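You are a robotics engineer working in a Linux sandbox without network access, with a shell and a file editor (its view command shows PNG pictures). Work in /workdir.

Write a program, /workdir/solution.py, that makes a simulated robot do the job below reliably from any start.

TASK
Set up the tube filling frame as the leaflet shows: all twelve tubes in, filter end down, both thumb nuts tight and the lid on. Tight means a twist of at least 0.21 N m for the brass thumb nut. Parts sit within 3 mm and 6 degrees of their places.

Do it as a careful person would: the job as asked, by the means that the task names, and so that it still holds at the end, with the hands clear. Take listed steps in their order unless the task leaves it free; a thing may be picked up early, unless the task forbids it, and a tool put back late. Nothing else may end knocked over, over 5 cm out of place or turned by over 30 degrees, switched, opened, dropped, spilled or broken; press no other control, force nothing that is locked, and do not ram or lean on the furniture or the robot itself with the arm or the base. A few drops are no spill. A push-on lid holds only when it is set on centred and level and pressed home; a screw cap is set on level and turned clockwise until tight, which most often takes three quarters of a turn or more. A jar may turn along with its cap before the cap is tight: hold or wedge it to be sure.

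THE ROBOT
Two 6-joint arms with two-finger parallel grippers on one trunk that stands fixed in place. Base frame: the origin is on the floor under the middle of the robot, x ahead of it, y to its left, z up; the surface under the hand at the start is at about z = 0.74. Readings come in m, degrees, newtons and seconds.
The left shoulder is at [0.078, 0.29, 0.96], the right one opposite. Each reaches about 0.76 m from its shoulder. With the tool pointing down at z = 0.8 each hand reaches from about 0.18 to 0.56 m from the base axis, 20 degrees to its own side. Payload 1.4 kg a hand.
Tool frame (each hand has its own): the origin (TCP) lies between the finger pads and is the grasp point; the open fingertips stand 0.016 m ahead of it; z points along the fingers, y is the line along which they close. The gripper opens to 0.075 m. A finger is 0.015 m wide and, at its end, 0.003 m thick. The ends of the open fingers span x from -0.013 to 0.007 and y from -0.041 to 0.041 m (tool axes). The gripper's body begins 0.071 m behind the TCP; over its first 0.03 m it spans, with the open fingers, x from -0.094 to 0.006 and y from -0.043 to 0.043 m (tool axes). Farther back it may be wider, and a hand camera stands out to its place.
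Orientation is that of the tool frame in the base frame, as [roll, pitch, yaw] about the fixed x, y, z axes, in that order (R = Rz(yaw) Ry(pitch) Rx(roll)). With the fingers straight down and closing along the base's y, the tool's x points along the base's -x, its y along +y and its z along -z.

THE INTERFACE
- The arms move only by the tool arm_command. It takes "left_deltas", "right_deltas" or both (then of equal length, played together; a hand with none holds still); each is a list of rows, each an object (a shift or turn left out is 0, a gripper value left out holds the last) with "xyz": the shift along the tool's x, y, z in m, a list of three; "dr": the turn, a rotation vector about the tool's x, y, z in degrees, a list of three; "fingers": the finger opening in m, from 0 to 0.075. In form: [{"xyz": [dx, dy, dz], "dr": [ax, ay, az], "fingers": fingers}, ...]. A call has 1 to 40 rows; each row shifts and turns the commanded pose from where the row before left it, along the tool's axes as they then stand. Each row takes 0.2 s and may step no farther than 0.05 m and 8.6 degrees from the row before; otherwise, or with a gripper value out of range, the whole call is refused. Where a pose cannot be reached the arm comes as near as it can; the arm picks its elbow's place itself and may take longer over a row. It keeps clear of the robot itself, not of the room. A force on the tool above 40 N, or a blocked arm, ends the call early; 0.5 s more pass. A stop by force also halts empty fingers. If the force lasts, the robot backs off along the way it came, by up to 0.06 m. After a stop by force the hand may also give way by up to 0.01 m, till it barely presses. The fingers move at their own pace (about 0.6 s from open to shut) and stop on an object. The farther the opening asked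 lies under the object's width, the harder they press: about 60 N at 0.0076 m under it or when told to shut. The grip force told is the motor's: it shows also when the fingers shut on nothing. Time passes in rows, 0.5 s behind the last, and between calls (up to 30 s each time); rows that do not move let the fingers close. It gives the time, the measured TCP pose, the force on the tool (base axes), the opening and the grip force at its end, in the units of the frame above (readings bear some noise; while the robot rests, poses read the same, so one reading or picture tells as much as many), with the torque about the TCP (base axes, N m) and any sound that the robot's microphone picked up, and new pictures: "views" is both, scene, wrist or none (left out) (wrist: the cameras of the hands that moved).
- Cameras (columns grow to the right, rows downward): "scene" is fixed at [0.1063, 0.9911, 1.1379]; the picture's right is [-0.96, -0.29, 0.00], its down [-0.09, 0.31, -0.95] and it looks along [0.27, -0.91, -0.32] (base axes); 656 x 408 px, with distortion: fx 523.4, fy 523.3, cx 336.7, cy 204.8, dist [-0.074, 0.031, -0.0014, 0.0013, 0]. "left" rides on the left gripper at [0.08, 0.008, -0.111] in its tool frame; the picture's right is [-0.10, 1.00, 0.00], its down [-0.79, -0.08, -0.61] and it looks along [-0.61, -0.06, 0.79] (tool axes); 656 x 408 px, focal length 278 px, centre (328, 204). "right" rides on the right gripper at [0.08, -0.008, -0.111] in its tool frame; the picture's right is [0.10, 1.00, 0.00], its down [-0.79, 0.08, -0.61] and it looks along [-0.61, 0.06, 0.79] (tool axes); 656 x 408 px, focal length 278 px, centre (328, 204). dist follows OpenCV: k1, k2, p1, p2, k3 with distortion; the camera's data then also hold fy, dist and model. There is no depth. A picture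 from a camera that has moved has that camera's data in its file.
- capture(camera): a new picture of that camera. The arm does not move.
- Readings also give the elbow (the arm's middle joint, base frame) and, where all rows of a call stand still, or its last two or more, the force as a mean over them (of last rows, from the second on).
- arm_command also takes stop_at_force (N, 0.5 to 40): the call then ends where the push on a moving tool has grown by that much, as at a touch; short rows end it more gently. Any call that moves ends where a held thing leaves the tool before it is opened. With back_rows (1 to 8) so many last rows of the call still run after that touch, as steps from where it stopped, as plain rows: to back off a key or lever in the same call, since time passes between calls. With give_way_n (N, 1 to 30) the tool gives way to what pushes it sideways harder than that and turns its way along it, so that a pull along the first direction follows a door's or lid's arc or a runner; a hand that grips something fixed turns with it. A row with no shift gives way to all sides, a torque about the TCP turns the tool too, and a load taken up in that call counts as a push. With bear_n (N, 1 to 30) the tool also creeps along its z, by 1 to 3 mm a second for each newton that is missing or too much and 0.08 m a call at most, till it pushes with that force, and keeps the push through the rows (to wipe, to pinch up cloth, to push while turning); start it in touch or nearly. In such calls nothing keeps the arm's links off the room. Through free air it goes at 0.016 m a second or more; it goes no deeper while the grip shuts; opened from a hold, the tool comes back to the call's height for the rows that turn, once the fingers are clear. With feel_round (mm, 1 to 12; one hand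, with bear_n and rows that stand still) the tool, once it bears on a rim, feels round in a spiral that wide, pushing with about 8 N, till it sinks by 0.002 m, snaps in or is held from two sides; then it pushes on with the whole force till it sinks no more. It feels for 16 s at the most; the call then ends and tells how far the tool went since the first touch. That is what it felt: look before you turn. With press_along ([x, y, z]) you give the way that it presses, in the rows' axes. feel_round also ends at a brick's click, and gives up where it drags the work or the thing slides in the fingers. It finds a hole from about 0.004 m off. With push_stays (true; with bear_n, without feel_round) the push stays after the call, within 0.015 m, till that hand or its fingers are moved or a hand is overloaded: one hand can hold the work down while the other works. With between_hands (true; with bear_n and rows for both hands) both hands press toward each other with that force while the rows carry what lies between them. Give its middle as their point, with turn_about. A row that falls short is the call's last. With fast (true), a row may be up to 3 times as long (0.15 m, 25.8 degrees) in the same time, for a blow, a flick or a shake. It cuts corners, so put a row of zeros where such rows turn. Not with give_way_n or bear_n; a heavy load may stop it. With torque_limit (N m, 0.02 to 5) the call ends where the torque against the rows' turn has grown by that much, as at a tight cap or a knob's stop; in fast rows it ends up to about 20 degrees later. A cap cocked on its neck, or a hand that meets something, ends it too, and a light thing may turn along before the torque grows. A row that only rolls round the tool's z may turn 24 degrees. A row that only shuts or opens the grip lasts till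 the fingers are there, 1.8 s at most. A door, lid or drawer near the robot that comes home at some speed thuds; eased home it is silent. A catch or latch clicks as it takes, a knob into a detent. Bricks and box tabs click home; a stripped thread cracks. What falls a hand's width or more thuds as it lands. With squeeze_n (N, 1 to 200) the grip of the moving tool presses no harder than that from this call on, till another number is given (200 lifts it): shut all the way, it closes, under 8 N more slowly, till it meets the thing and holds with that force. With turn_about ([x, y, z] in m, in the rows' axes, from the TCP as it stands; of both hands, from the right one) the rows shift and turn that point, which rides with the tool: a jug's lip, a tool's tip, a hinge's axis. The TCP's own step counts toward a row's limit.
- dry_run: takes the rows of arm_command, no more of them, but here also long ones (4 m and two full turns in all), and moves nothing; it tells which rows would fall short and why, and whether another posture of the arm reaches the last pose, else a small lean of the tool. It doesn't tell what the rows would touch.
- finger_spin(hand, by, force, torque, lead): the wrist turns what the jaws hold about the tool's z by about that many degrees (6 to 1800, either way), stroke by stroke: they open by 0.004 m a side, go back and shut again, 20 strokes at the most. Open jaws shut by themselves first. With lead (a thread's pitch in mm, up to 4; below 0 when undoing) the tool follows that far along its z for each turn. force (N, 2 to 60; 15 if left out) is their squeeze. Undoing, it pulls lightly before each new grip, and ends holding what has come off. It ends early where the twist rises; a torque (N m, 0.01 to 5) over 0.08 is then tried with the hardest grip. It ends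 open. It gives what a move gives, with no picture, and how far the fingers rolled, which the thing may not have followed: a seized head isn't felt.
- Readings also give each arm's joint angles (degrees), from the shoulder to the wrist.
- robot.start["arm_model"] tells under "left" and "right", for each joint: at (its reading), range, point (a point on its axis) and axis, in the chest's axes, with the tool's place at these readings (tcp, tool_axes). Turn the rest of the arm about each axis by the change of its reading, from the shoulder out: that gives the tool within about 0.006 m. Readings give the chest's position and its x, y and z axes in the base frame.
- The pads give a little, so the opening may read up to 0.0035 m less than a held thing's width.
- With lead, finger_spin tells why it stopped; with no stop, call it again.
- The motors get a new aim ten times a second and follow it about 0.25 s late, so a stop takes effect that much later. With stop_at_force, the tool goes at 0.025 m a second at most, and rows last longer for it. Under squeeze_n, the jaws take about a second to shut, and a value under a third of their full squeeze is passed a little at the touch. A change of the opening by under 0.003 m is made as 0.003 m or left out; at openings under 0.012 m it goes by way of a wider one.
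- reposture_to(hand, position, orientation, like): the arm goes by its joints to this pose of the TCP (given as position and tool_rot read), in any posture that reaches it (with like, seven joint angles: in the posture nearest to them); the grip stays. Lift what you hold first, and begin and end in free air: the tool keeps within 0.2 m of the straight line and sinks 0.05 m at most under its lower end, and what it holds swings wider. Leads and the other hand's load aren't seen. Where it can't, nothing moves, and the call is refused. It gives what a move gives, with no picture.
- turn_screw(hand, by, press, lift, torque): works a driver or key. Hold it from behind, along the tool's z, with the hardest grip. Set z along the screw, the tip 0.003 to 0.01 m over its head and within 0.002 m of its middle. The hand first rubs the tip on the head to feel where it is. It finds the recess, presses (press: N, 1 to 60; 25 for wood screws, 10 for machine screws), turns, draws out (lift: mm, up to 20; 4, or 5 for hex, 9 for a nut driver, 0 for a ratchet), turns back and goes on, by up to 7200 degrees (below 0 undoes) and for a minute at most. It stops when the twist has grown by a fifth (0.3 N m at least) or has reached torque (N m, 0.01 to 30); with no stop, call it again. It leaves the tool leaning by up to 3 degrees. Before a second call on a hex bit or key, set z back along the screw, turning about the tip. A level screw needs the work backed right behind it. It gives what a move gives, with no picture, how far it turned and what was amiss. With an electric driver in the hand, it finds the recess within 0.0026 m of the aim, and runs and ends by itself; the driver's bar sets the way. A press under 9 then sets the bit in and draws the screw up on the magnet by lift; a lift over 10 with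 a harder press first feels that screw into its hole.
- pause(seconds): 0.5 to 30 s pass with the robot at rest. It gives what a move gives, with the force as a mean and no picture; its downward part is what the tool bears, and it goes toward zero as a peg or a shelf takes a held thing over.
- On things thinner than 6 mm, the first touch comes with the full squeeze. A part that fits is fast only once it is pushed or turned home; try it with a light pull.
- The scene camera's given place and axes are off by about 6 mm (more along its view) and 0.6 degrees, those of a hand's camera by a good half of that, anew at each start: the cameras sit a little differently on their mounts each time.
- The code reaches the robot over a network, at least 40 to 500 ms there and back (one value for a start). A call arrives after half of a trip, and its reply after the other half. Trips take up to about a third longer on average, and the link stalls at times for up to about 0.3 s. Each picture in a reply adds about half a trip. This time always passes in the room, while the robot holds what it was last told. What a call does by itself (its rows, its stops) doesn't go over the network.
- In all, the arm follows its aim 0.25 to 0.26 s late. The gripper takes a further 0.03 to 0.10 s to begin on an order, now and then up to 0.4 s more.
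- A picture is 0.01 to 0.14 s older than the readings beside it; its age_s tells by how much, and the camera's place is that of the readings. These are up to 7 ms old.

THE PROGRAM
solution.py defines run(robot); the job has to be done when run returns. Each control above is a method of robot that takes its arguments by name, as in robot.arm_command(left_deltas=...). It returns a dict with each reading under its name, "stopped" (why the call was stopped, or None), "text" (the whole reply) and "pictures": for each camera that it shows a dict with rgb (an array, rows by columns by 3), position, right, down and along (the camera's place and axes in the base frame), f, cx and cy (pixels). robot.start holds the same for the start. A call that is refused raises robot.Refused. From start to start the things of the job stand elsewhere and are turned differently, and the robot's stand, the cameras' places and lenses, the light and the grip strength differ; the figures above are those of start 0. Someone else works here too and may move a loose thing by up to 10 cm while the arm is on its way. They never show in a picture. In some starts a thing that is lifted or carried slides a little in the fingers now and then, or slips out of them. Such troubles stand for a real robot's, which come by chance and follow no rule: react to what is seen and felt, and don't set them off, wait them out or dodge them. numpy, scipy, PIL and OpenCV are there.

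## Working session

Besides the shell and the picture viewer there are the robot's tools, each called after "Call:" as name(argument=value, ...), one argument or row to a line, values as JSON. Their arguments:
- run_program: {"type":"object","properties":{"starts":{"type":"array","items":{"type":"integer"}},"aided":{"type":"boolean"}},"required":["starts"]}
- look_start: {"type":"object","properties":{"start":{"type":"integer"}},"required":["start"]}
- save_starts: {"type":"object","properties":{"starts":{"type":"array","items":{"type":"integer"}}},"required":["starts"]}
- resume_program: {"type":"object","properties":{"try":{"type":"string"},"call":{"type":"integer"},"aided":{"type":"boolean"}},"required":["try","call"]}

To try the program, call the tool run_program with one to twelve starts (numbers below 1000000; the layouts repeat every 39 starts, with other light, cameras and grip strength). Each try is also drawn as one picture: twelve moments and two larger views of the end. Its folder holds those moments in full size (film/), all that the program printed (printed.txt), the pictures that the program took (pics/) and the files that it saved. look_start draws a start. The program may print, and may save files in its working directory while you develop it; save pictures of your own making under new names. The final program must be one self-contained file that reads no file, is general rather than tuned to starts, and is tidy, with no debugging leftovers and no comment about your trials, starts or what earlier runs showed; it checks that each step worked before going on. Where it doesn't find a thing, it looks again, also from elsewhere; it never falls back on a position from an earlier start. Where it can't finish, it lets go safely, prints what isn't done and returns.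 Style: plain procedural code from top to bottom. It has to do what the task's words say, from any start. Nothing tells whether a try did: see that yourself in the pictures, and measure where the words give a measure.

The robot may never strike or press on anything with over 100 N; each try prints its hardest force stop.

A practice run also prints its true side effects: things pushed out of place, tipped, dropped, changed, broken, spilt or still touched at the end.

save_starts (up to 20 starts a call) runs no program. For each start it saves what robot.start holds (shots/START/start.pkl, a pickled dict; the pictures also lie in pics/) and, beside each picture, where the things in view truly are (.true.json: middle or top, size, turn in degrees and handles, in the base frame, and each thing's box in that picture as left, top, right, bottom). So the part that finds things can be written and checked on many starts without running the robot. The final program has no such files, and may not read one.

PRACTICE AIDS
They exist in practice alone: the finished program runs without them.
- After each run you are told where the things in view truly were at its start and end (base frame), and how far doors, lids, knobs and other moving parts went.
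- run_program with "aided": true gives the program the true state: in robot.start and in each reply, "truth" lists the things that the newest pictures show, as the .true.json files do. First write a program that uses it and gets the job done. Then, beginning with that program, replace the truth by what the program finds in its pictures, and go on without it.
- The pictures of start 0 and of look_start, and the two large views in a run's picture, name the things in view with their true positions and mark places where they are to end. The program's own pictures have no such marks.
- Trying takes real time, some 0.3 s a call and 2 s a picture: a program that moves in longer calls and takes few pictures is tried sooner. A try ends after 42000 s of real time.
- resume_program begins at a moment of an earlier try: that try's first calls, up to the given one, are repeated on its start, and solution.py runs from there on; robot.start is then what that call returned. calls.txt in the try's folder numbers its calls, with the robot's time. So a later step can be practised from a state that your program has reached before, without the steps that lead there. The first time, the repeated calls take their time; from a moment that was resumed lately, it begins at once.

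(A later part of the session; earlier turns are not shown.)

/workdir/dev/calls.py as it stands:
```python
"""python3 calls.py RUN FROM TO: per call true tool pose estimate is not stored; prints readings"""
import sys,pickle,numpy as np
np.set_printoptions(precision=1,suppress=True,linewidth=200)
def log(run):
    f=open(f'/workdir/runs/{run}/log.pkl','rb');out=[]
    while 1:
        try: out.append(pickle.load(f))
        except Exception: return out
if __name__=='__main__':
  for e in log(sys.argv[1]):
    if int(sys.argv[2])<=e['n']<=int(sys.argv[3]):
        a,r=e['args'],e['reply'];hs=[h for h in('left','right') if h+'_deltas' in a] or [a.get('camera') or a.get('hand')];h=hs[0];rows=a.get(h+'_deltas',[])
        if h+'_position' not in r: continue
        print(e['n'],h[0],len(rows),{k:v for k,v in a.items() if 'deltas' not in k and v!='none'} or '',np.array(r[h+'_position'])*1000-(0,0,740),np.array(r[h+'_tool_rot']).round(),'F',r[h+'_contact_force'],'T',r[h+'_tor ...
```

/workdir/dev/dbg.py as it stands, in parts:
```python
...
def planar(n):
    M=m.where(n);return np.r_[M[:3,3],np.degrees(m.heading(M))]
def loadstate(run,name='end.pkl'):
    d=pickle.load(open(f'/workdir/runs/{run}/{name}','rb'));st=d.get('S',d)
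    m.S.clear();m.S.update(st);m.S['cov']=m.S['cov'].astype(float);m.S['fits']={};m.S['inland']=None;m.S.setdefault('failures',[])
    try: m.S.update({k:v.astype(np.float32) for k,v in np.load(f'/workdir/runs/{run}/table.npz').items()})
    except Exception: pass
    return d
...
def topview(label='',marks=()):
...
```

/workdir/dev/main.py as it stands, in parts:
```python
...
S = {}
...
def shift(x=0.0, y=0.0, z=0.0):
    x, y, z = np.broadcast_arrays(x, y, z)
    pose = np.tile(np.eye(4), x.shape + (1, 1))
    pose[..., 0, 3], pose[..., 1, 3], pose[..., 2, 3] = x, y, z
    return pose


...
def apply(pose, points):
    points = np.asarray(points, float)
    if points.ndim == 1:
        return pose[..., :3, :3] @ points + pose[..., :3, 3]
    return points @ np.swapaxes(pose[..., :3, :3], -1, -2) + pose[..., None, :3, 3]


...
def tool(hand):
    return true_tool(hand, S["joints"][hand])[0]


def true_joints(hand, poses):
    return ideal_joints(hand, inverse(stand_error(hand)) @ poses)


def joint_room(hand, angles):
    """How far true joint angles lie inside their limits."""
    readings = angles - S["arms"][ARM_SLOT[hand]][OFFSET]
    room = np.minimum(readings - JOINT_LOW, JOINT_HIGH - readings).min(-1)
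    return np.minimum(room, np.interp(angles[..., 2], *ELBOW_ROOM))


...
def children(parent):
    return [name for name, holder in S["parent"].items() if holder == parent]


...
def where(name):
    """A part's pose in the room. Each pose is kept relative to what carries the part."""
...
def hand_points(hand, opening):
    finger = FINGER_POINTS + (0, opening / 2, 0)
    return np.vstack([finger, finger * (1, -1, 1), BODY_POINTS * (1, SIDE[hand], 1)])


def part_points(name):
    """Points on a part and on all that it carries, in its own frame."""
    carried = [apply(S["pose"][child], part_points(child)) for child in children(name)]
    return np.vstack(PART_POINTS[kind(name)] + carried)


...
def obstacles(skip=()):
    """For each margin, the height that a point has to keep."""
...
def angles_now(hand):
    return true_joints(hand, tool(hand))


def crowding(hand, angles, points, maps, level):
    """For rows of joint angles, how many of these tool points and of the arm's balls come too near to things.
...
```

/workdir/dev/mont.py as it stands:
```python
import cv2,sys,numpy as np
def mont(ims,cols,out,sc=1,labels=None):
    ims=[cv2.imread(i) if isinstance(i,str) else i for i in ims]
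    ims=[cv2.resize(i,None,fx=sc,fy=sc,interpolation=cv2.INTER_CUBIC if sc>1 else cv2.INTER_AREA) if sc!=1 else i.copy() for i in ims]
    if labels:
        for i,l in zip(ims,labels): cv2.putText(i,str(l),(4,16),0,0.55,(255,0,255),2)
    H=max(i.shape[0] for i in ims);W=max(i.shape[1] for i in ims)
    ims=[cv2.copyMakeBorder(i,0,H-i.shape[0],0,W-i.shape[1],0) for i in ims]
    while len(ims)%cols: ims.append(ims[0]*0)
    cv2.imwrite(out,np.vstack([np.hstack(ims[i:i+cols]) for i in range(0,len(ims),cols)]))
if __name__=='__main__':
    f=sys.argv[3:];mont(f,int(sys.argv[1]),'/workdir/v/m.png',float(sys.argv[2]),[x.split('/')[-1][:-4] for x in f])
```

Call:
run_program(
  starts=[342,344,346,348,350,357,343,355,337,365,349,338],
)

```text
start 342: the program ran to its end; ended at 259 s after 107 calls; force stops 0; side effects: hw pad is still touched; picture: runs/049_start342/film.png
truly, at the start (base frame, m): filling frame base middle [0.512, -0.001, 0.816], turned -100.0 degrees; red rubber pad middle [0.658, 0.271, 0.744], turned 78.0 degrees; white tube block middle [0.517, 0.344, 0.755], turned -103.0 degrees; cork-tipped tube middle [0.364, 0.344, 0.796], turned -80.0 degrees; cork-tipped tube middle [0.37, 0.313, 0.796], turned -80.0 degrees; cork-tipped tube middle [0.375, 0.281, 0.796], turned -80.0 degrees; cork-tipped tube middle [0.381, 0.25, 0.796], turned -80.0 degrees; cork-tipped tube middle [0.387, 0.218, 0.796], turned -80.0 degrees; cork-tipped tube middle [0.393, 0.187, 0.796], turned -80.0 degrees; cork-tipped tube middle [0.328, 0.338, 0.796], turned -80.0 degrees; cork-tipped tube middle [0.334, 0.306, 0.796], turned -80.0 degrees; cork-tipped tube middle [0.34, 0.275, 0.796], turned -80.0 degrees; cork-tipped tube middle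 [0.346, 0.243, 0.796], turned -80.0 degrees; cork-tipped tube middle [0.352, 0.212, 0.796], turned -80.0 degrees; cork-tipped tube middle [0.357, 0.18, 0.796], turned -80.0 degrees; black sleeve middle [0.354, 0.01, 0.775], turned 116.0 degrees
truly, at the end (base frame, m): filling frame base middle [0.417, 0.054, 0.816], turned -145.0 degrees; red rubber pad middle [0.63, 0.291, 0.759], turned 60.0 degrees; white tube block middle [0.517, 0.344, 0.755], turned -103.0 degrees; cork-tipped tube middle [0.364, 0.344, 0.796], turned -80.0 degrees; cork-tipped tube middle [0.37, 0.313, 0.796], turned -80.0 degrees; cork-tipped tube middle [0.375, 0.281, 0.796], turned -80.0 degrees; cork-tipped tube middle [0.381, 0.25, 0.796], turned -80.0 degrees; cork-tipped tube middle [0.387, 0.218, 0.796], turned -80.0 degrees; cork-tipped tube middle [0.393, 0.187, 0.796], turned -80.0 degrees; cork-tipped tube middle [0.328, 0.338, 0.796], turned -80.0 degrees; cork-tipped tube middle [0.334, 0.306, 0.796], turned -80.0 degrees; cork-tipped tube middle [0.34, 0.275, 0.796], turned -80.0 degrees; cork-tipped tube middle [0.346, 0.243, 0.796], turned -80.0 degrees; cork-tipped tube middle [0.352, 0.212, 0.796], turned -80.0 degrees; cork-tipped tube middle [0.357, 0.18, 0.796], turned -80.0 degrees; black sleeve middle [0.317, -0.216, 0.775], turned 89.0 degrees
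FAILED no free air over the left hand's goal
done to ['base'] 107 calls 259 s 32 cpu 6 retries 366 MB

start 344: the program ran to its end; ended at 1899 s after 830 calls; force stops 0; side effects: none; picture: runs/049_start344/film.png
truly, at the start (base frame, m): filling frame base middle [0.575, 0.02, 0.816], turned -90.0 degrees; red rubber pad middle [0.717, 0.248, 0.744], turned -88.0 degrees; white tube block middle [0.568, 0.338, 0.755], turned -100.0 degrees; cork-tipped tube middle [0.409, 0.337, 0.796], turned -86.0 degrees; cork-tipped tube middle [0.412, 0.306, 0.796], turned -86.0 degrees; cork-tipped tube middle [0.414, 0.274, 0.796], turned -86.0 degrees; cork-tipped tube middle [0.416, 0.242, 0.796], turned -86.0 degrees; cork-tipped tube middle [0.418, 0.21, 0.796], turned -86.0 degrees; cork-tipped tube middle [0.421, 0.178, 0.796], turned -86.0 degrees; cork-tipped tube middle [0.374, 0.335, 0.796], turned -86.0 degrees; cork-tipped tube middle [0.376, 0.303, 0.796], turned -86.0 degrees; cork-tipped tube middle [0.378, 0.271, 0.796], turned -86.0 degrees; cork-tipped tube middle [0.38, 0.239, 0.796], turned -86.0 degrees; cork-tipped tube middle [0.382, 0.207, 0.796], turned -86.0 degrees; cork-tipped tube middle [0.385, 0.175, 0.796], turned -86.0 degrees; black sleeve middle [0.59, -0.281, 0.775], turned 80.0 degrees
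truly, at the end (base frame, m): filling frame base middle [0.375, -0.046, 0.816], turned -99.0 degrees; red rubber pad middle [0.375, -0.047, 0.76], turned 81.0 degrees; white tube block middle [0.375, -0.047, 0.779], turned 81.0 degrees; cork-tipped tube middle [0.395, -0.007, 0.814], turned -114.0 degrees; cork-tipped tube middle [0.358, -0.058, 0.814], turned -115.0 degrees; cork-tipped tube middle [0.363, -0.03, 0.814], turned -113.0 degrees; cork-tipped tube middle [0.4, 0.02, 0.814], turned -129.0 degrees; cork-tipped tube middle [0.368, -0.003, 0.814], turned -114.0 degrees; cork-tipped tube middle [0.372, 0.025, 0.814], turned -70.0 degrees; cork-tipped tube middle [0.377, -0.118, 0.814], turned -143.0 degrees; cork-tipped tube middle [0.381, -0.09, 0.814], turned -159.0 degrees; cork-tipped tube middle [0.349, -0.114, 0.814], turned -115.0 degrees; cork-tipped tube middle [0.386, -0.062, 0.814], turned -174.0 degrees; cork-tipped tube middle [0.354, -0.086, 0.814], turned -98.0 degrees; cork-tipped tube middle [0.391, -0.035, 0.814], turned -175.0 degrees; black sleeve middle [0.392, 0.064, 0.829], turned 117.0 degrees
done to ['lid'] 830 calls 1899 s 79 cpu 2 retries 331 MB

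start 346: the program ran to its end; ended at 1861 s after 843 calls; force stops 0; side effects: none; picture: runs/049_start346/film.png
truly, at the start (base frame, m): filling frame base middle [0.511, 0.193, 0.816], turned 26.0 degrees; red rubber pad middle [0.621, 0.476, 0.744], turned 87.0 degrees; white tube block middle [0.504, 0.463, 0.755], turned -103.0 degrees; cork-tipped tube middle [0.367, 0.517, 0.796], turned -93.0 degrees; cork-tipped tube middle [0.365, 0.485, 0.796], turned -93.0 degrees; cork-tipped tube middle [0.364, 0.453, 0.796], turned -93.0 degrees; cork-tipped tube middle [0.362, 0.421, 0.796], turned -93.0 degrees; cork-tipped tube middle [0.36, 0.389, 0.796], turned -93.0 degrees; cork-tipped tube middle [0.359, 0.357, 0.796], turned -93.0 degrees; cork-tipped tube middle [0.331, 0.519, 0.796], turned -93.0 degrees; cork-tipped tube middle [0.329, 0.487, 0.796], turned -93.0 degrees; cork-tipped tube middle [0.328, 0.455, 0.796], turned -93.0 degrees; cork-tipped tube middle [0.326, 0.423, 0.796], turned -93.0 degrees; cork-tipped tube middle [0.324, 0.391, 0.796], turned -93.0 degrees; cork-tipped tube middle [0.323, 0.359, 0.796], turned -93.0 degrees; black sleeve middle [0.341, 0.267, 0.775], turned 36.0 degrees
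truly, at the end (base frame, m): filling frame base middle [0.402, 0.124, 0.816], turned 40.0 degrees; red rubber pad middle [0.402, 0.124, 0.76], turned 39.0 degrees; white tube block middle [0.402, 0.125, 0.779], turned -140.0 degrees; cork-tipped tube middle [0.339, 0.091, 0.814], turned 175.0 degrees; cork-tipped tube middle [0.361, 0.109, 0.814], turned -125.0 degrees; cork-tipped tube middle [0.357, 0.069, 0.814], turned -80.0 degrees; cork-tipped tube middle [0.379, 0.087, 0.814], turned 145.0 degrees; cork-tipped tube middle [0.426, 0.162, 0.814], turned -114.0 degrees; cork-tipped tube middle [0.422, 0.123, 0.814], turned -64.0 degrees; cork-tipped tube middle [0.382, 0.126, 0.814], turned 142.0 degrees; cork-tipped tube middle [0.404, 0.144, 0.814], turned -125.0 degrees; cork-tipped tube middle [0.4, 0.104, 0.814], turned -65.0 degrees; cork-tipped tube middle [0.447, 0.18, 0.814], turned -141.0 degrees; cork-tipped tube middle [0.443, 0.141, 0.814], turned -66.0 degrees; cork-tipped tube middle [0.465, 0.159, 0.814], turned -110.0 degrees; black sleeve middle [0.488, 0.196, 0.829], turned 36.0 degrees
done to ['lid'] 843 calls 1861 s 80 cpu 1 retries 349 MB

start 348: the program ran to its end; ended at 1943 s after 948 calls; force stops 0; side effects: none; picture: runs/049_start348/film.png
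truly, at the start (base frame, m): filling frame base middle [0.551, -0.001, 0.816], turned -72.0 degrees; red rubber pad middle [0.776, 0.224, 0.744], turned -112.0 degrees; white tube block middle [0.641, 0.343, 0.755], turned -84.0 degrees; cork-tipped tube middle [0.525, 0.344, 0.796], turned -98.0 degrees; cork-tipped tube middle [0.52, 0.313, 0.796], turned -98.0 degrees; cork-tipped tube middle [0.516, 0.281, 0.796], turned -98.0 degrees; cork-tipped tube middle [0.511, 0.249, 0.796], turned -98.0 degrees; cork-tipped tube middle [0.507, 0.217, 0.796], turned -98.0 degrees; cork-tipped tube middle [0.503, 0.186, 0.796], turned -98.0 degrees; cork-tipped tube middle [0.489, 0.349, 0.796], turned -98.0 degrees; cork-tipped tube middle [0.485, 0.318, 0.796], turned -98.0 degrees; cork-tipped tube middle [0.48, 0.286, 0.796], turned -98.0 degrees; cork-tipped tube middle [0.476, 0.254, 0.796], turned -98.0 degrees; cork-tipped tube middle [0.471, 0.222, 0.796], turned -98.0 degrees; cork-tipped tube middle [0.467, 0.191, 0.796], turned -98.0 degrees; black sleeve middle [0.442, -0.036, 0.775], turned 52.0 degrees
truly, at the end (base frame, m): filling frame base middle [0.456, -0.005, 0.816], turned -93.0 degrees; red rubber pad middle [0.456, -0.005, 0.76], turned -93.0 degrees; white tube block middle [0.456, -0.005, 0.779], turned -93.0 degrees; cork-tipped tube middle [0.446, 0.066, 0.814], turned -138.0 degrees; cork-tipped tube middle [0.444, 0.038, 0.814], turned -93.0 degrees; cork-tipped tube middle [0.443, 0.01, 0.814], turned -123.0 degrees; cork-tipped tube middle [0.441, -0.018, 0.814], turned -118.0 degrees; cork-tipped tube middle [0.474, 0.064, 0.814], turned -148.0 degrees; cork-tipped tube middle [0.439, -0.046, 0.814], turned -93.0 degrees; cork-tipped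 tube middle [0.438, -0.074, 0.814], turned -123.0 degrees; cork-tipped tube middle [0.466, -0.075, 0.814], turned -136.0 degrees; cork-tipped tube middle [0.467, -0.048, 0.814], turned -138.0 degrees; cork-tipped tube middle [0.469, -0.019, 0.814], turned -138.0 degrees; black sleeve middle [0.463, 0.107, 0.829], turned 60.0 degrees; black sleeve middle [0.449, -0.117, 0.829], turned -29.0 degrees; funnel tray middle [0.456, -0.005, 0.877], turned 86.0 degrees
done to ['lid'] 948 calls 1943 s 97 cpu 0 retries 366 MB

start 350: the program ran to its end; ended at 2334 s after 930 calls; force stops 0; side effects: none; picture: runs/049_start350/film.png
truly, at the start (base frame, m): filling frame base middle [0.564, -0.078, 0.816], turned 73.0 degrees; red rubber pad middle [0.71, 0.293, 0.744], turned -113.0 degrees; white tube block middle [0.533, 0.35, 0.755], turned -92.0 degrees; cork-tipped tube middle [0.418, 0.204, 0.796], turned -85.0 degrees; cork-tipped tube middle [0.421, 0.173, 0.796], turned -85.0 degrees; cork-tipped tube middle [0.424, 0.141, 0.796], turned -85.0 degrees; cork-tipped tube middle [0.427, 0.109, 0.796], turned -85.0 degrees; cork-tipped tube middle [0.43, 0.077, 0.796], turned -85.0 degrees; cork-tipped tube middle [0.433, 0.045, 0.796], turned -85.0 degrees; cork-tipped tube middle [0.383, 0.201, 0.796], turned -85.0 degrees; cork-tipped tube middle [0.386, 0.169, 0.796], turned -85.0 degrees; cork-tipped tube middle [0.389, 0.137, 0.796], turned -85.0 degrees; cork-tipped tube middle [0.392, 0.105, 0.796], turned -85.0 degrees; cork-tipped tube middle [0.395, 0.074, 0.796], turned -85.0 degrees; cork-tipped tube middle [0.398, 0.042, 0.796], turned -85.0 degrees; black sleeve middle [0.38, -0.06, 0.775], turned 42.0 degrees
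truly, at the end (base frame, m): filling frame base middle [0.384, 0.407, 0.816], turned 108.0 degrees; red rubber pad middle [0.384, 0.407, 0.76], turned -72.0 degrees; white tube block middle [0.384, 0.407, 0.779], turned -72.0 degrees; cork-tipped tube middle [0.41, 0.371, 0.814], turned -72.0 degrees; cork-tipped tube middle [0.401, 0.398, 0.814], turned -87.0 degrees; cork-tipped tube middle [0.392, 0.336, 0.814], turned -57.0 degrees; cork-tipped tube middle [0.384, 0.363, 0.814], turned -57.0 degrees; cork-tipped tube middle [0.375, 0.389, 0.814], turned -57.0 degrees; cork-tipped tube middle [0.366, 0.416, 0.814], turned -57.0 degrees; cork-tipped tube middle [0.419, 0.345, 0.814], turned -87.0 degrees; cork-tipped tube middle [0.375, 0.478, 0.814], turned -46.0 degrees; cork-tipped tube middle [0.384, 0.451, 0.814], turned -155.0 degrees; cork-tipped tube middle [0.393, 0.424, 0.814], turned 18.0 degrees; cork-tipped tube middle [0.349, 0.469, 0.814], turned 3.0 degrees; cork-tipped tube middle [0.358, 0.443, 0.814], turned 3.0 degrees; black sleeve middle [0.349, 0.513, 0.829], turned 111.0 degrees
done to ['lid'] 930 calls 2334 s 96 cpu 3 retries 368 MB

start 357: the program ran to its end; ended at 1926 s after 860 calls; force stops 0; side effects: none; picture: runs/049_start357/film.png
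truly, at the start (base frame, m): filling frame base middle [0.486, -0.165, 0.816], turned -90.0 degrees; red rubber pad middle [0.608, 0.31, 0.744], turned -93.0 degrees; white tube block middle [0.521, 0.265, 0.755], turned -87.0 degrees; cork-tipped tube middle [0.376, 0.298, 0.796], turned -84.0 degrees; cork-tipped tube middle [0.379, 0.267, 0.796], turned -84.0 degrees; cork-tipped tube middle [0.383, 0.235, 0.796], turned -84.0 degrees; cork-tipped tube middle [0.386, 0.203, 0.796], turned -84.0 degrees; cork-tipped tube middle [0.39, 0.171, 0.796], turned -84.0 degrees; cork-tipped tube middle [0.393, 0.139, 0.796], turned -84.0 degrees; cork-tipped tube middle [0.34, 0.294, 0.796], turned -84.0 degrees; cork-tipped tube middle [0.344, 0.263, 0.796], turned -84.0 degrees; cork-tipped tube middle [0.347, 0.231, 0.796], turned -84.0 degrees; cork-tipped tube middle [0.351, 0.199, 0.796], turned -84.0 degrees; cork-tipped tube middle [0.354, 0.167, 0.796], turned -84.0 degrees; cork-tipped tube middle [0.358, 0.135, 0.796], turned -84.0 degrees; black sleeve middle [0.371, -0.453, 0.775], turned -99.0 degrees
truly, at the end (base frame, m): filling frame base middle [0.388, -0.146, 0.816], turned -54.0 degrees; red rubber pad middle [0.388, -0.146, 0.76], turned -54.0 degrees; white tube block middle [0.389, -0.145, 0.779], turned -54.0 degrees; cork-tipped tube middle [0.386, -0.165, 0.814], turned -144.0 degrees; cork-tipped tube middle [0.369, -0.142, 0.814], turned -129.0 degrees; cork-tipped tube middle [0.392, -0.126, 0.814], turned -128.0 degrees; cork-tipped tube middle [0.375, -0.103, 0.814], turned -143.0 degrees; cork-tipped tube middle [0.336, -0.097, 0.814], turned -144.0 degrees; cork-tipped tube middle [0.358, -0.081, 0.814], turned -118.0 degrees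; cork-tipped tube middle [0.418, -0.21, 0.814], turned -84.0 degrees; cork-tipped tube middle [0.441, -0.193, 0.814], turned -69.0 degrees; cork-tipped tube middle [0.402, -0.187, 0.814], turned -129.0 degrees; cork-tipped tube middle [0.424, -0.171, 0.814], turned -144.0 degrees; cork-tipped tube middle [0.408, -0.148, 0.814], turned -145.0 degrees; cork-tipped tube middle [0.353, -0.12, 0.814], turned -145.0 degrees; black sleeve middle [0.454, -0.236, 0.829], turned -68.0 degrees
done to ['lid'] 860 calls 1926 s 80 cpu 3 retries 366 MB

start 343: the program ran to its end; ended at 2153 s after 988 calls; force stops 0; side effects: none; picture: runs/049_start343/film.png
truly, at the start (base frame, m): filling frame base middle [0.588, 0.0, 0.816], turned 164.0 degrees; red rubber pad middle [0.758, 0.234, 0.744], turned -91.0 degrees; white tube block middle [0.639, 0.272, 0.755], turned -93.0 degrees; cork-tipped tube middle [0.549, 0.306, 0.796], turned -93.0 degrees; cork-tipped tube middle [0.548, 0.274, 0.796], turned -93.0 degrees; cork-tipped tube middle [0.546, 0.242, 0.796], turned -93.0 degrees; cork-tipped tube middle [0.545, 0.21, 0.796], turned -93.0 degrees; cork-tipped tube middle [0.543, 0.178, 0.796], turned -93.0 degrees; cork-tipped tube middle [0.542, 0.146, 0.796], turned -93.0 degrees; cork-tipped tube middle [0.513, 0.307, 0.796], turned -93.0 degrees; cork-tipped tube middle [0.512, 0.275, 0.796], turned -93.0 degrees; cork-tipped tube middle [0.51, 0.243, 0.796], turned -93.0 degrees; cork-tipped tube middle [0.509, 0.211, 0.796], turned -93.0 degrees; cork-tipped tube middle [0.507, 0.179, 0.796], turned -93.0 degrees; cork-tipped tube middle [0.506, 0.147, 0.796], turned -93.0 degrees; black sleeve middle [0.695, -0.293, 0.775],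 turned 73.0 degrees
truly, at the end (base frame, m): filling frame base middle [0.436, -0.05, 0.816], turned -93.0 degrees; red rubber pad middle [0.436, -0.049, 0.76], turned -93.0 degrees; white tube block middle [0.436, -0.049, 0.779], turned -92.0 degrees; cork-tipped tube middle [0.452, -0.008, 0.814], turned -163.0 degrees; cork-tipped tube middle [0.421, -0.063, 0.814], turned -118.0 degrees; cork-tipped tube middle [0.422, -0.035, 0.814], turned -95.0 degrees; cork-tipped tube middle [0.453, 0.02, 0.814], turned -166.0 degrees; cork-tipped tube middle [0.424, -0.006, 0.814], turned -168.0 degrees; cork-tipped tube middle [0.425, 0.021, 0.814], turned -167.0 degrees; cork-tipped tube middle [0.419, -0.119, 0.814], turned -124.0 degrees; cork-tipped tube middle [0.447, -0.12, 0.814], turned -137.0 degrees; cork-tipped tube middle [0.448, -0.092, 0.814], turned -137.0 degrees; cork-tipped tube middle [0.449, -0.064, 0.814], turned -154.0 degrees; cork-tipped tube middle [0.42, -0.091, 0.814], turned -108.0 degrees; cork-tipped tube middle [0.45, -0.036, 0.814], turned -107.0 degrees; black sleeve middle [0.441, 0.062, 0.829], turned 133.0 degrees
done to ['lid'] 988 calls 2152 s 107 cpu 1 retries 349 MB

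start 355: the program ran to its end; ended at 2073 s after 881 calls; force stops 0; side effects: none; picture: runs/049_start355/film.png
truly, at the start (base frame, m): filling frame base middle [0.636, 0.134, 0.816], turned 167.0 degrees; red rubber pad middle [0.728, 0.429, 0.744], turned -73.0 degrees; white tube block middle [0.612, 0.437, 0.755], turned -90.0 degrees; cork-tipped tube middle [0.526, 0.425, 0.796], turned -92.0 degrees; cork-tipped tube middle [0.525, 0.393, 0.796], turned -92.0 degrees; cork-tipped tube middle [0.523, 0.361, 0.796], turned -92.0 degrees; cork-tipped tube middle [0.522, 0.329, 0.796], turned -92.0 degrees; cork-tipped tube middle [0.521, 0.297, 0.796], turned -92.0 degrees; cork-tipped tube middle [0.52, 0.265, 0.796], turned -92.0 degrees; cork-tipped tube middle [0.49, 0.427, 0.796], turned -92.0 degrees; cork-tipped tube middle [0.489, 0.395, 0.796], turned -92.0 degrees; cork-tipped tube middle [0.487, 0.363, 0.796], turned -92.0 degrees; cork-tipped tube middle [0.486, 0.331, 0.796], turned -92.0 degrees; cork-tipped tube middle [0.485, 0.299, 0.796], turned -92.0 degrees; cork-tipped tube middle [0.484, 0.267, 0.796], turned -92.0 degrees; black sleeve middle [0.563, -0.025, 0.775], turned 75.0 degrees
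truly, at the end (base frame, m): filling frame base middle [0.443, 0.053, 0.816], turned -112.0 degrees; red rubber pad middle [0.443, 0.053, 0.76], turned -112.0 degrees; white tube block middle [0.444, 0.053, 0.779], turned -112.0 degrees; cork-tipped tube middle [0.456, 0.123, 0.814], turned -157.0 degrees; cork-tipped tube middle [0.446, 0.097, 0.814], turned -112.0 degrees; cork-tipped tube middle [0.436, 0.071, 0.814], turned -112.0 degrees; cork-tipped tube middle [0.425, 0.045, 0.814], turned -127.0 degrees; cork-tipped tube middle [0.415, 0.019, 0.814], turned -112.0 degrees; cork-tipped tube middle [0.404, -0.007, 0.814], turned -137.0 degrees; cork-tipped tube middle [0.483, 0.112, 0.814], turned -118.0 degrees; cork-tipped tube middle [0.472, 0.086, 0.814], turned -112.0 degrees; cork-tipped tube middle [0.462, 0.061, 0.814], turned -112.0 degrees; cork-tipped tube middle [0.451, 0.035, 0.814], turned -44.0 degrees; cork-tipped tube middle [0.441, 0.009, 0.814], turned -127.0 degrees; cork-tipped tube middle [0.43, -0.017, 0.814], turned -117.0 degrees; black sleeve middle [0.402, -0.051, 0.829], turned 84.0 degrees
done to ['lid'] 881 calls 2073 s 100 cpu 0 retries 350 MB

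start 337: the program ran to its end; ended at 1274 s after 664 calls; force stops 1, the hardest at 40 N; side effects: none; picture: runs/049_start337/film.png
truly, at the start (base frame, m): filling frame base middle [0.579, 0.19, 0.816], turned 9.0 degrees; red rubber pad middle [0.704, 0.451, 0.744], turned 91.0 degrees; white tube block middle [0.604, 0.399, 0.755], turned -87.0 degrees; cork-tipped tube middle [0.483, 0.466, 0.796], turned -74.0 degrees; cork-tipped tube middle [0.492, 0.435, 0.796], turned -74.0 degrees; cork-tipped tube middle [0.501, 0.404, 0.796], turned -74.0 degrees; cork-tipped tube middle [0.509, 0.373, 0.796], turned -74.0 degrees; cork-tipped tube middle [0.518, 0.342, 0.796], turned -74.0 degrees; cork-tipped tube middle [0.527, 0.312, 0.796], turned -74.0 degrees; cork-tipped tube middle [0.449, 0.456, 0.796], turned -74.0 degrees; cork-tipped tube middle [0.457, 0.425, 0.796], turned -74.0 degrees; cork-tipped tube middle [0.466, 0.394, 0.796], turned -74.0 degrees; cork-tipped tube middle [0.475, 0.363, 0.796], turned -74.0 degrees; cork-tipped tube middle [0.483, 0.333, 0.796], turned -74.0 degrees; cork-tipped tube middle [0.492, 0.302, 0.796], turned -74.0 degrees; black sleeve middle [0.626, 0.097, 0.775], turned -79.0 degrees
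truly, at the end (base frame, m): filling frame base middle [0.444, 0.07, 0.816], turned 69.0 degrees; red rubber pad middle [0.444, 0.07, 0.76], turned -111.0 degrees; white tube block middle [0.444, 0.07, 0.779], turned 69.0 degrees; cork-tipped tube middle [0.426, 0.062, 0.814], turned -140.0 degrees; cork-tipped tube middle [0.406, 0.01, 0.814], turned -135.0 degrees; cork-tipped tube middle [0.416, 0.036, 0.814], turned -125.0 degrees; cork-tipped tube middle [0.436, 0.088, 0.814], turned -110.0 degrees; cork-tipped tube middle [0.446, 0.114, 0.814], turned -111.0 degrees; cork-tipped tube middle [0.456, 0.141, 0.814], turned -96.0 degrees; cork-tipped tube middle [0.452, 0.052, 0.814], turned -111.0 degrees; cork-tipped tube middle [0.442, 0.026, 0.814], turned -111.0 degrees; cork-tipped tube middle [0.432, 0.0, 0.814], turned -136.0 degrees; cork-tipped tube middle [0.462, 0.078, 0.814], turned -111.0 degrees; cork-tipped tube middle [0.472, 0.104, 0.814], turned -111.0 degrees; cork-tipped tube middle [0.482, 0.13, 0.814], turned -111.0 degrees; black sleeve middle [0.484, 0.175, 0.829], turned -77.0 degrees
FAILED the tray is out of reach
done to ['sleeve 2'] 664 calls 1274 s 86 cpu 7 retries 341 MB

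start 365: the program ran to its end; ended at 1851 s after 788 calls; force stops 0; side effects: none; picture: runs/049_start365/film.png
truly, at the start (base frame, m): filling frame base middle [0.59, 0.1, 0.816], turned -105.0 degrees; red rubber pad middle [0.779, 0.487, 0.744], turned 137.0 degrees; white tube block middle [0.593, 0.438, 0.755], turned -84.0 degrees; cork-tipped tube middle [0.47, 0.469, 0.796], turned -79.0 degrees; cork-tipped tube middle [0.477, 0.438, 0.796], turned -79.0 degrees; cork-tipped tube middle [0.483, 0.406, 0.796], turned -79.0 degrees; cork-tipped tube middle [0.489, 0.375, 0.796], turned -79.0 degrees; cork-tipped tube middle [0.495, 0.344, 0.796], turned -79.0 degrees; cork-tipped tube middle [0.502, 0.312, 0.796], turned -79.0 degrees; cork-tipped tube middle [0.435, 0.462, 0.796], turned -79.0 degrees; cork-tipped tube middle [0.441, 0.431, 0.796], turned -79.0 degrees; cork-tipped tube middle [0.448, 0.399, 0.796], turned -79.0 degrees; cork-tipped tube middle [0.454, 0.368, 0.796], turned -79.0 degrees; cork-tipped tube middle [0.46, 0.337, 0.796], turned -79.0 degrees; cork-tipped tube middle [0.466, 0.305, 0.796], turned -79.0 degrees; black sleeve middle [0.507, -0.151, 0.775], turned -138.0 degrees
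truly, at the end (base frame, m): filling frame base middle [0.423, 0.063, 0.816], turned -94.0 degrees; red rubber pad middle [0.423, 0.062, 0.76], turned 86.0 degrees; white tube block middle [0.423, 0.063, 0.779], turned 86.0 degrees; cork-tipped tube middle [0.413, 0.134, 0.814], turned -139.0 degrees; cork-tipped tube middle [0.41, 0.078, 0.814], turned -100.0 degrees; cork-tipped tube middle [0.44, 0.104, 0.814], turned -169.0 degrees; cork-tipped tube middle [0.408, 0.05, 0.814], turned -109.0 degrees; cork-tipped tube middle [0.441, 0.132, 0.814], turned -94.0 degrees; cork-tipped tube middle [0.412, 0.106, 0.814], turned -98.0 degrees; cork-tipped tube middle [0.438, 0.076, 0.814], turned -124.0 degrees; cork-tipped tube middle [0.436, 0.048, 0.814], turned -97.0 degrees; cork-tipped tube middle [0.434, 0.02, 0.814], turned -123.0 degrees; cork-tipped tube middle [0.432, -0.008, 0.814], turned -123.0 degrees; cork-tipped tube middle [0.404, -0.006, 0.814], turned -109.0 degrees; cork-tipped tube middle [0.406, 0.022, 0.814], turned -104.0 degrees; black sleeve middle [0.415, -0.049, 0.829], turned -139.0 degrees
done to ['lid'] 788 calls 1851 s 75 cpu 1 retries 324 MB

start 349: the program ran to its end; ended at 2099 s after 992 calls; force stops 0; side effects: none; picture: runs/049_start349/film.png
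truly, at the start (base frame, m): filling frame base middle [0.583, -0.071, 0.816], turned -128.0 degrees; red rubber pad middle [0.761, 0.199, 0.744], turned -96.0 degrees; white tube block middle [0.603, 0.253, 0.755], turned -96.0 degrees; cork-tipped tube middle [0.456, 0.296, 0.796], turned -83.0 degrees; cork-tipped tube middle [0.46, 0.265, 0.796], turned -83.0 degrees; cork-tipped tube middle [0.464, 0.233, 0.796], turned -83.0 degrees; cork-tipped tube middle [0.467, 0.201, 0.796], turned -83.0 degrees; cork-tipped tube middle [0.471, 0.169, 0.796], turned -83.0 degrees; cork-tipped tube middle [0.475, 0.138, 0.796], turned -83.0 degrees; cork-tipped tube middle [0.42, 0.292, 0.796], turned -83.0 degrees; cork-tipped tube middle [0.424, 0.26, 0.796], turned -83.0 degrees; cork-tipped tube middle [0.428, 0.229, 0.796], turned -83.0 degrees; cork-tipped tube middle [0.432, 0.197, 0.796], turned -83.0 degrees; cork-tipped tube middle [0.436, 0.165, 0.796], turned -83.0 degrees; cork-tipped tube middle [0.439, 0.133, 0.796], turned -83.0 degrees; black sleeve middle [0.415, -0.4, 0.775], turned -19.0 degrees
truly, at the end (base frame, m): filling frame base middle [0.398, -0.072, 0.816], turned -93.0 degrees; red rubber pad middle [0.398, -0.073, 0.76], turned -93.0 degrees; white tube block middle [0.398, -0.073, 0.779], turned -93.0 degrees; cork-tipped tube middle [0.411, -0.087, 0.814], turned -167.0 degrees; cork-tipped tube middle [0.383, -0.086, 0.814], turned -106.0 degrees; cork-tipped tube middle [0.414, -0.032, 0.814], turned -152.0 degrees; cork-tipped tube middle [0.416, -0.004, 0.814], turned -154.0 degrees; cork-tipped tube middle [0.386, -0.03, 0.814], turned -108.0 degrees; cork-tipped tube middle [0.388, -0.002, 0.814], turned -64.0 degrees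; cork-tipped tube middle [0.407, -0.143, 0.814], turned -138.0 degrees; cork-tipped tube middle [0.38, -0.142, 0.814], turned -139.0 degrees; cork-tipped tube middle [0.409, -0.115, 0.814], turned -169.0 degrees; cork-tipped tube middle [0.382, -0.114, 0.814], turned -169.0 degrees; cork-tipped tube middle [0.413, -0.06, 0.814], turned -123.0 degrees; cork-tipped tube middle [0.385, -0.058, 0.814], turned -123.0 degrees; black sleeve middle [0.405, 0.04, 0.829], turned 43.0 degrees
done to ['lid'] 992 calls 2099 s 103 cpu 1 retries 351 MB

start 338: the program ran to its end; ended at 1834 s after 836 calls; force stops 0; side effects: none; picture: runs/049_start338/film.png
truly, at the start (base frame, m): filling frame base middle [0.588, 0.237, 0.816], turned 171.0 degrees; red rubber pad middle [0.725, 0.497, 0.744], turned 62.0 degrees; white tube block middle [0.549, 0.469, 0.755], turned -92.0 degrees; cork-tipped tube middle [0.471, 0.521, 0.796], turned -93.0 degrees; cork-tipped tube middle [0.469, 0.489, 0.796], turned -93.0 degrees; cork-tipped tube middle [0.468, 0.457, 0.796], turned -93.0 degrees; cork-tipped tube middle [0.466, 0.425, 0.796], turned -93.0 degrees; cork-tipped tube middle [0.465, 0.393, 0.796], turned -93.0 degrees; cork-tipped tube middle [0.463, 0.361, 0.796], turned -93.0 degrees; cork-tipped tube middle [0.435, 0.522, 0.796], turned -93.0 degrees; cork-tipped tube middle [0.433, 0.49, 0.796], turned -93.0 degrees; cork-tipped tube middle [0.432, 0.458, 0.796], turned -93.0 degrees; cork-tipped tube middle [0.43, 0.426, 0.796], turned -93.0 degrees; cork-tipped tube middle [0.429, 0.395, 0.796], turned -93.0 degrees; cork-tipped tube middle [0.427, 0.363, 0.796], turned -93.0 degrees; black sleeve middle [0.579, 0.117, 0.775],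 turned 46.0 degrees
truly, at the end (base frame, m): filling frame base middle [0.371, 0.117, 0.816], turned -94.0 degrees; red rubber pad middle [0.372, 0.117, 0.76], turned -94.0 degrees; white tube block middle [0.371, 0.117, 0.779], turned -94.0 degrees; cork-tipped tube middle [0.362, 0.188, 0.814], turned -139.0 degrees; cork-tipped tube middle [0.36, 0.16, 0.814], turned -124.0 degrees; cork-tipped tube middle [0.358, 0.132, 0.814], turned -124.0 degrees; cork-tipped tube middle [0.356, 0.105, 0.814], turned -124.0 degrees; cork-tipped tube middle [0.386, 0.13, 0.814], turned 176.0 degrees; cork-tipped tube middle [0.354, 0.077, 0.814], turned -124.0 degrees; cork-tipped tube middle [0.39, 0.186, 0.814], turned -63.0 degrees; cork-tipped tube middle [0.388, 0.158, 0.814], turned -168.0 degrees; cork-tipped tube middle [0.384, 0.103, 0.814], turned -168.0 degrees; cork-tipped tube middle [0.353, 0.049, 0.814], turned -109.0 degrees; black sleeve middle [0.379, 0.229, 0.829], turned 45.0 degrees; black sleeve middle [0.364, 0.005, 0.829], turned 152.0 degrees; funnel tray middle [0.371, 0.117, 0.877], turned 86.0 degrees
done to ['lid'] 836 calls 1834 s 82 cpu 1 retries 348 MB
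```

```bash
cd /workdir/dev; export PYTHONPATH=.:$PYTHONPATH; tail -42 ../runs/049_start342/trace.txt | cut -c1-170; python3 calls.py 049_start342 84 107 | cut -c1-190
```

```text
c54 p23 t155     haul left [-69.5  18.6] True
c60 p23 t165      = None open 7.7 G 53.1 F [1.7, 0.0, 1.3] T [-0.05, 0.2, -0.1]
c62 p24 t169      see l 7 bad:  
c62 p24 t169   tow_or_clear base ((112,[-0.9  0.5],#3),(-112,[-0.9  0.5],#11)) ()
c62 p24 t169    tow base 112 [-0.9  0.5] #3
c63 p25 t174      see l 7 bad:  
c63 p25 t174   tow_or_clear base ((-112,[-0.9  0.5],#11)) ()
c63 p25 t174    tow base -112 [-0.9  0.5] #11
c64 p26 t178      see l 7 bad:  
c67 p26 t184     grip left base
c68 p26 t186      = None open 7.6 grip 52.6 F [1.3, -1.1, 4.7] T [-0.03, 0.21, -0.02]
c68 p26 t186     haul left [-103.9   60. ] True
c78 p26 t202      = None open 7.8 G 53.0 F [-4.2, 7.6, 5.4] T [-0.45, 0.29, 0.0]
c80 p27 t207      see l 7 bad:  
c80 p27 t207  persist advance pad
c80 p27 t207   tow_or_clear pad ((-112,[-0.9  0.5],#7)) ()
c80 p27 t207    tow pad -112 [-0.9  0.5] #7
c81 p28 t215      see l 2 bad:  
c91 p28 t227     haul left [-65.   37.5] False
c97 p28 t237      = None open 0.0 G 40.3 F [0.0, -0.9, 3.8] T [0.0, -0.03, 0.05]
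c99 p29 t242      see l 4 bad:  
c99 p29 t242   pick left pad (<-34,0,18>,<-34,0,18>)
c101 p30 t248     see l 2 bad:  
c105 p30 t256    grip left pad
c106 p30 t258     = None open 52.6 grip 52.8 F [-4.8, 1.1, 3.8] T [-0.14, -0.15, 0.05]
c107 p30 t259    RAISE no free air over the left hand's goal
c107 p30 t259   PRINT Trying again: no free air over the left hand's goa
c107 p30 t259   recover
c107 p30 t259    RAISE no free air over the left hand's goal
c107 p30 t259   PRINT Trying again: no free air over the left hand's goa
c107 p30 t259   recover
c107 p30 t259    RAISE no free air over the left hand's goal
c107 p30 t259   PRINT Trying again: no free air over the left hand's goa
c107 p30 t259   recover
c107 p30 t259    RAISE no free air over the left hand's goal
c107 p30 t259   PRINT Trying again: no free air over the left hand's goa
c107 p30 t259   recover
c107 p30 t259    RAISE no free air over the left hand's goal
c107 p30 t259   PRINT Trying again: no free air over the left hand's goa
c107 p30 t259   recover
c107 p30 t259    RAISE no free air over the left hand's goal
c107 p30 t259   PRINT Trying again: no free air over the left hand's goa
84 l 1  [635.8 162.3  28.7] [-179.   32.  166.] F [1.7, 0.0, 0.8] T [0.01, 0.05, 0.02] o0.0 40.9 
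85 l 1  [631.9 162.4  24.8] [-179.   31.  166.] F [6.9, -1.9, -0.4] T [0.03, 0.08, 0.02] o0.0 40.5 
86 l 1  [633.2 162.1  26. ] [-179.   32.  166.] F [5.8, -1.7, -1.5] T [0.04, 0.08, 0.02] o0.0 40.4 
87 l 1  [634.  163.   26.6] [-179.   32.  166.] F [0.1, 0.8, -1.9] T [0.04, 0.01, 0.05] o0.0 40.3 
88 l 4  [634.6 162.7  24.9] [-180.   32.  166.] F [-3.7, 1.4, 1.8] T [-0.05, 0.09, -0.02] o0.0 40.8 
89 l 1  [635.1 163.2  24.5] [-180.   32.  166.] F [-3.0, 1.8, 2.3] T [-0.01, 0.05, 0.02] o0.0 40.8 
90 l 1  [634.7 163.4  23.5] [-180.   32.  166.] F [0.9, 0.5, 2.7] T [0.0, 0.08, 0.0] o0.0 41.0 
91 l 7  [633.2 162.8  14.2] [-180.   32.  166.] F [-10.7, 3.1, 7.0] T [-0.04, -0.08, -0.05] o0.0 40.9 
92 l 6  [630.  167.    8.8] [-180.   31.  166.] F [-4.9, 0.1, 24.0] T [0.02, -0.29, -0.08] o0.0 40.3 
93 l 5  [628.4 167.8  10. ] [-179.   35.  166.] F [8.4, -4.2, 8.2] T [0.03, -0.06, 0.07] o0.0 41.3 
94 l 6  [605.2 177.6  10.5] [-179.   32.  166.] F [5.5, -3.2, 8.3] T [-0.07, -0.2, 0.05] o0.0 41.2 
95 l 6  [585.1 190.1  10.6] [-180.   32.  166.] F [7.0, -3.3, 9.3] T [-0.11, -0.12, 0.0] o0.0 40.5 
96 l 5  [566.7 200.1  10.9] [-180.   31.  166.] F [7.4, -4.1, 9.0] T [-0.02, -0.12, 0.01] o0.0 41.1 
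97 l 6  [570.  196.4  13.8] [-179.   32.  166.] F [0.0, -0.9, 3.8] T [0.0, -0.03, 0.05] o0.0 40.3 
98 l 7  [570.9 195.7  32. ] [-179.   32.  166.] F [0.4, 0.2, -3.2] T [-0.01, -0.05, 0.01] o0.0 40.3 
99 l 8 {'views': 'wrist'} [571.4 195.2 100.2] [-179.   32.  166.] F [0.0, 0.1, -2.3] T [-0.02, -0.03, 0.04] o0.0 40.9 
100 l 3  [573.7 195.1 124.9] [-179.   32.  166.] F [-0.6, 0.6, -2.5] T [-0.02, -0.08, 0.03] o0.0 40.6 
101 l 20 {'views': 'wrist'} [612.3 261.8 136.6] [ 177.   43. -122.] F [-0.6, -0.1, 1.8] T [-0.02, 0.05, -0.01] o75.0 0.1 
102 l 17  [615.1 266.1  31.1] [ 178.   44. -120.] F [0.2, 0.1, 2.6] T [-0.04, 0.05, -0.01] o75.0 0.1 
103 l 1  [614.6 264.8  29.1] [ 178.   44. -120.] F [-6.5, 2.1, 2.0] T [-0.01, 0.04, -0.02] o75.0 0.0 
104 l 1  [614.9 263.3  29.7] [ 178.   44. -121.] F [-3.2, 1.1, -0.2] T [0.03, 0.01, -0.01] o75.0 0.0 
105 l 7  [611.6 263.9  12.8] [ 177.   44. -122.] F [-10.2, 2.9, 3.9] T [-0.07, -0.11, 0.0] o74.9 0.0 
106 l 6 {'squeeze_n': 200} [613.  262.9  13.1] [ 177.   43. -122.] F [-4.8, 1.1, 3.8] T [-0.14, -0.15, 0.05] o52.6 52.8 
107 l 5  [615.8 262.3  29.9] [ 178.   43. -122.] F [-1.7, 0.3, -3.0] T [-0.05, -0.07, 0.04] o52.6 52.7 
```

```bash
cd /workdir/dev; export PYTHONPATH=.:$PYTHONPATH; grep -n -A60 "persist advance tray" ../runs/049_start337/trace.txt | cut -c1-170; for r in ../runs/049_*; do echo ${r:17} $(grep "RAISE" $r/trace.txt | sed 's/ t[0-9]* *RAISE//' | cut -c1-70 | tr '\n' ';'); done
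```

```text
507:c641 p223 t1231  persist advance tray
508-c641 p223 t1231   pick right lid (<-2,1,28>,<-2,1,28>)
509-c642 p224 t1235     see r 6 bad:  
510-c645 p224 t1241    grip right lid
511-c646 p224 t1244     = None open 19.1 grip 17.6 F [7.6, 1.8, 4.4] T [0.03, 0.06, 0.0]
512-c648 p225 t1248     see r 6 bad:   held lid ok [ 502.5 -217.8   84.3]
513-c648 p225 t1248   put_on_table right lid {} #550
514-c649 p226 t1252     see r 5 bad:   held lid ok [ 415.8 -217.1   89.3]
515-c652 p226 t1258    let_go right lid None <415,-216,0> #6
516-c654 p227 t1262      see r 3 bad:  
517-c654 p227 t1262   PRINT Trying again: the tray is out of reach
518-c654 p227 t1262   recover
519-c656 p227 t1264   PRINT Trying again: the tray is out of reach
520-c656 p227 t1264   recover
521-c658 p227 t1267   PRINT Trying again: the tray is out of reach
522-c658 p227 t1267   recover
523-c660 p227 t1269   PRINT Trying again: the tray is out of reach
524-c660 p227 t1269   recover
525-c662 p227 t1272   PRINT Trying again: the tray is out of reach
526-c662 p227 t1272   recover
527-c664 p227 t1274   PRINT Trying again: the tray is out of reach
528-c664 p227 t1274   RAISE the tray is out of reach
337 c147 p39 stopped in row 3 (left hand): the force on the tool passed it;c664 p227 the tray is out of reach;
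338 c796 p277 stopped in row 5 (right hand): the held thing left the tool;;
342 c107 p30 no free air over the left hand's goal;c107 p30 no free air over the left hand's goal;c107 p30 no free air over the left hand's goal;c107 p30 no free air over the left hand's goal;c107 p30 no free air over the left hand's goal;c107 p30 no free air over the left hand's goal;
343 c124 p32 the fingers met 0 mm instead of the block;
344 c583 p213 stopped in row 6 (right hand): the held thing left the tool;;c615 p227 stopped in row 10 (right hand): the held thing left the tool;
346 c574 p223 the nut doesn't sit in the hand as it should;
348
349 c693 p234 stopped in row 8 (right hand): the held thing left the tool;;
350 c474 p168 the tube doesn't sit in the hand as it should;c478 p170 the tube doesn't sit in the hand as it should;c482 p172 the tube doesn't sit in the hand as it should;
355
357 c25 p19 stopped in row 8 (right hand): the held thing left the tool; t;c635 p224 the nut doesn't sit in the hand as it should;c638 p225 the right arm can't reach there;
365 c573 p204 the fingers met 0 mm instead of the nut;
```

```bash
cd /workdir/dev; export PYTHONPATH=.:$PYTHONPATH; cat > /tmp/t.py <<'EOF'
from dbg import *
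loadstate('049_start342');S=m.S;h='left'
print(m.angles_now(h)/m.DEG,m.joint_room(h,m.angles_now(h))/m.DEG,m.where('pad')[:3],S['opening'])
maps=m.obstacles();held=[m.apply(S['pose'][n],m.part_points(n)) for n in m.children(h)];hp=m.hand_points(h,S['opening'][h]);pts=np.vstack([hp]+held)
for r in range(0,200,16):
    a=m.true_joints(h,(m.shift(0,0,r)@m.tool(h))[None]);print(r,(a[0]/m.DEG).round(),m.joint_room(h,a)/m.DEG,[(int(m.crowding(h,a,hp,maps,l)[0]),int(m.crowding(h,a,held[0],maps,l)[0])) for l in range(3)])
a=topview('342');loadstate('049_start337');b=topview('337');mont([a,b],2,'/workdir/v/m.png');print({n:planar(n) for n in m.children(None)})
EOF
python3 /tmp/t.py
```

```text
[-11.94  70.18  47.8   46.08 -40.67 -65.63] 12.720133259876212 [[  0.5   -0.87  -0.   638.62]
 [  0.87   0.5    0.01 292.07]
 [ -0.    -0.01   1.    16.16]] {'left': 52.6, 'right': 40.300000000000004}
0 [-12.  70.  48.  46. -41. -66.] [12.72] [(0, 0), (4, 0), (380, 200)]
16 [-12.  69.  47.  48. -41. -66.] [11.91] [(0, 0), (4, 0), (242, 200)]
32 [-12.  68.  45.  51. -41. -66.] [10.75] [(0, 0), (4, 0), (158, 200)]
48 [-12.  67.  43.  54. -41. -66.] [9.2] [(0, 0), (4, 0), (92, 200)]
64 [-12.  66.  41.  57. -41. -66.] [7.16] [(0, 0), (4, 0), (36, 100)]
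80 [-12.  66.  37.  61. -41. -66.] [4.5] [(0, 0), (4, 0), (24, 0)]
96 [-12.  67.  33.  65. -41. -66.] [0.89] [(0, 0), (4, 0), (24, 0)]
112 [-12.  69.  25.  70. -41. -66.] [-2.54] [(0, 0), (0, 0), (14, 0)]
128 [-12.  73.  13.  79. -41. -66.] [-7.3] [(0, 0), (0, 0), (2, 0)]
144 [-12.  71.  11.  83. -41. -66.] [-10.91] [(0, 0), (0, 0), (0, 0)]
160 [-12.  69.   8.  87. -41. -66.] [-14.86] [(0, 0), (0, 0), (0, 0)]
176 [-12.  68.   5.  91. -41. -66.] [-19.15] [(0, 0), (0, 0), (0, 0)]
192 [-12.  66.   2.  96. -41. -65.] [-23.78] [(0, 0), (0, 0), (0, 0)]
{'base': array([439.93,  76.67,   1.16,  69.81]), 'lid': array([ 414.96, -216.  ,    0.03,   89.93]), 'tray': array([731.89, -82.75,   0.47, -97.64]), 'rack': array([481.91, 391.02,  -0.08, -73.3 ]), 'nut 1': array([ 414.93, -385.02,   -0.04,  179.79]), 'nut 2': array([ 597.65, -316.04,   -0.27,   90.72])}
```

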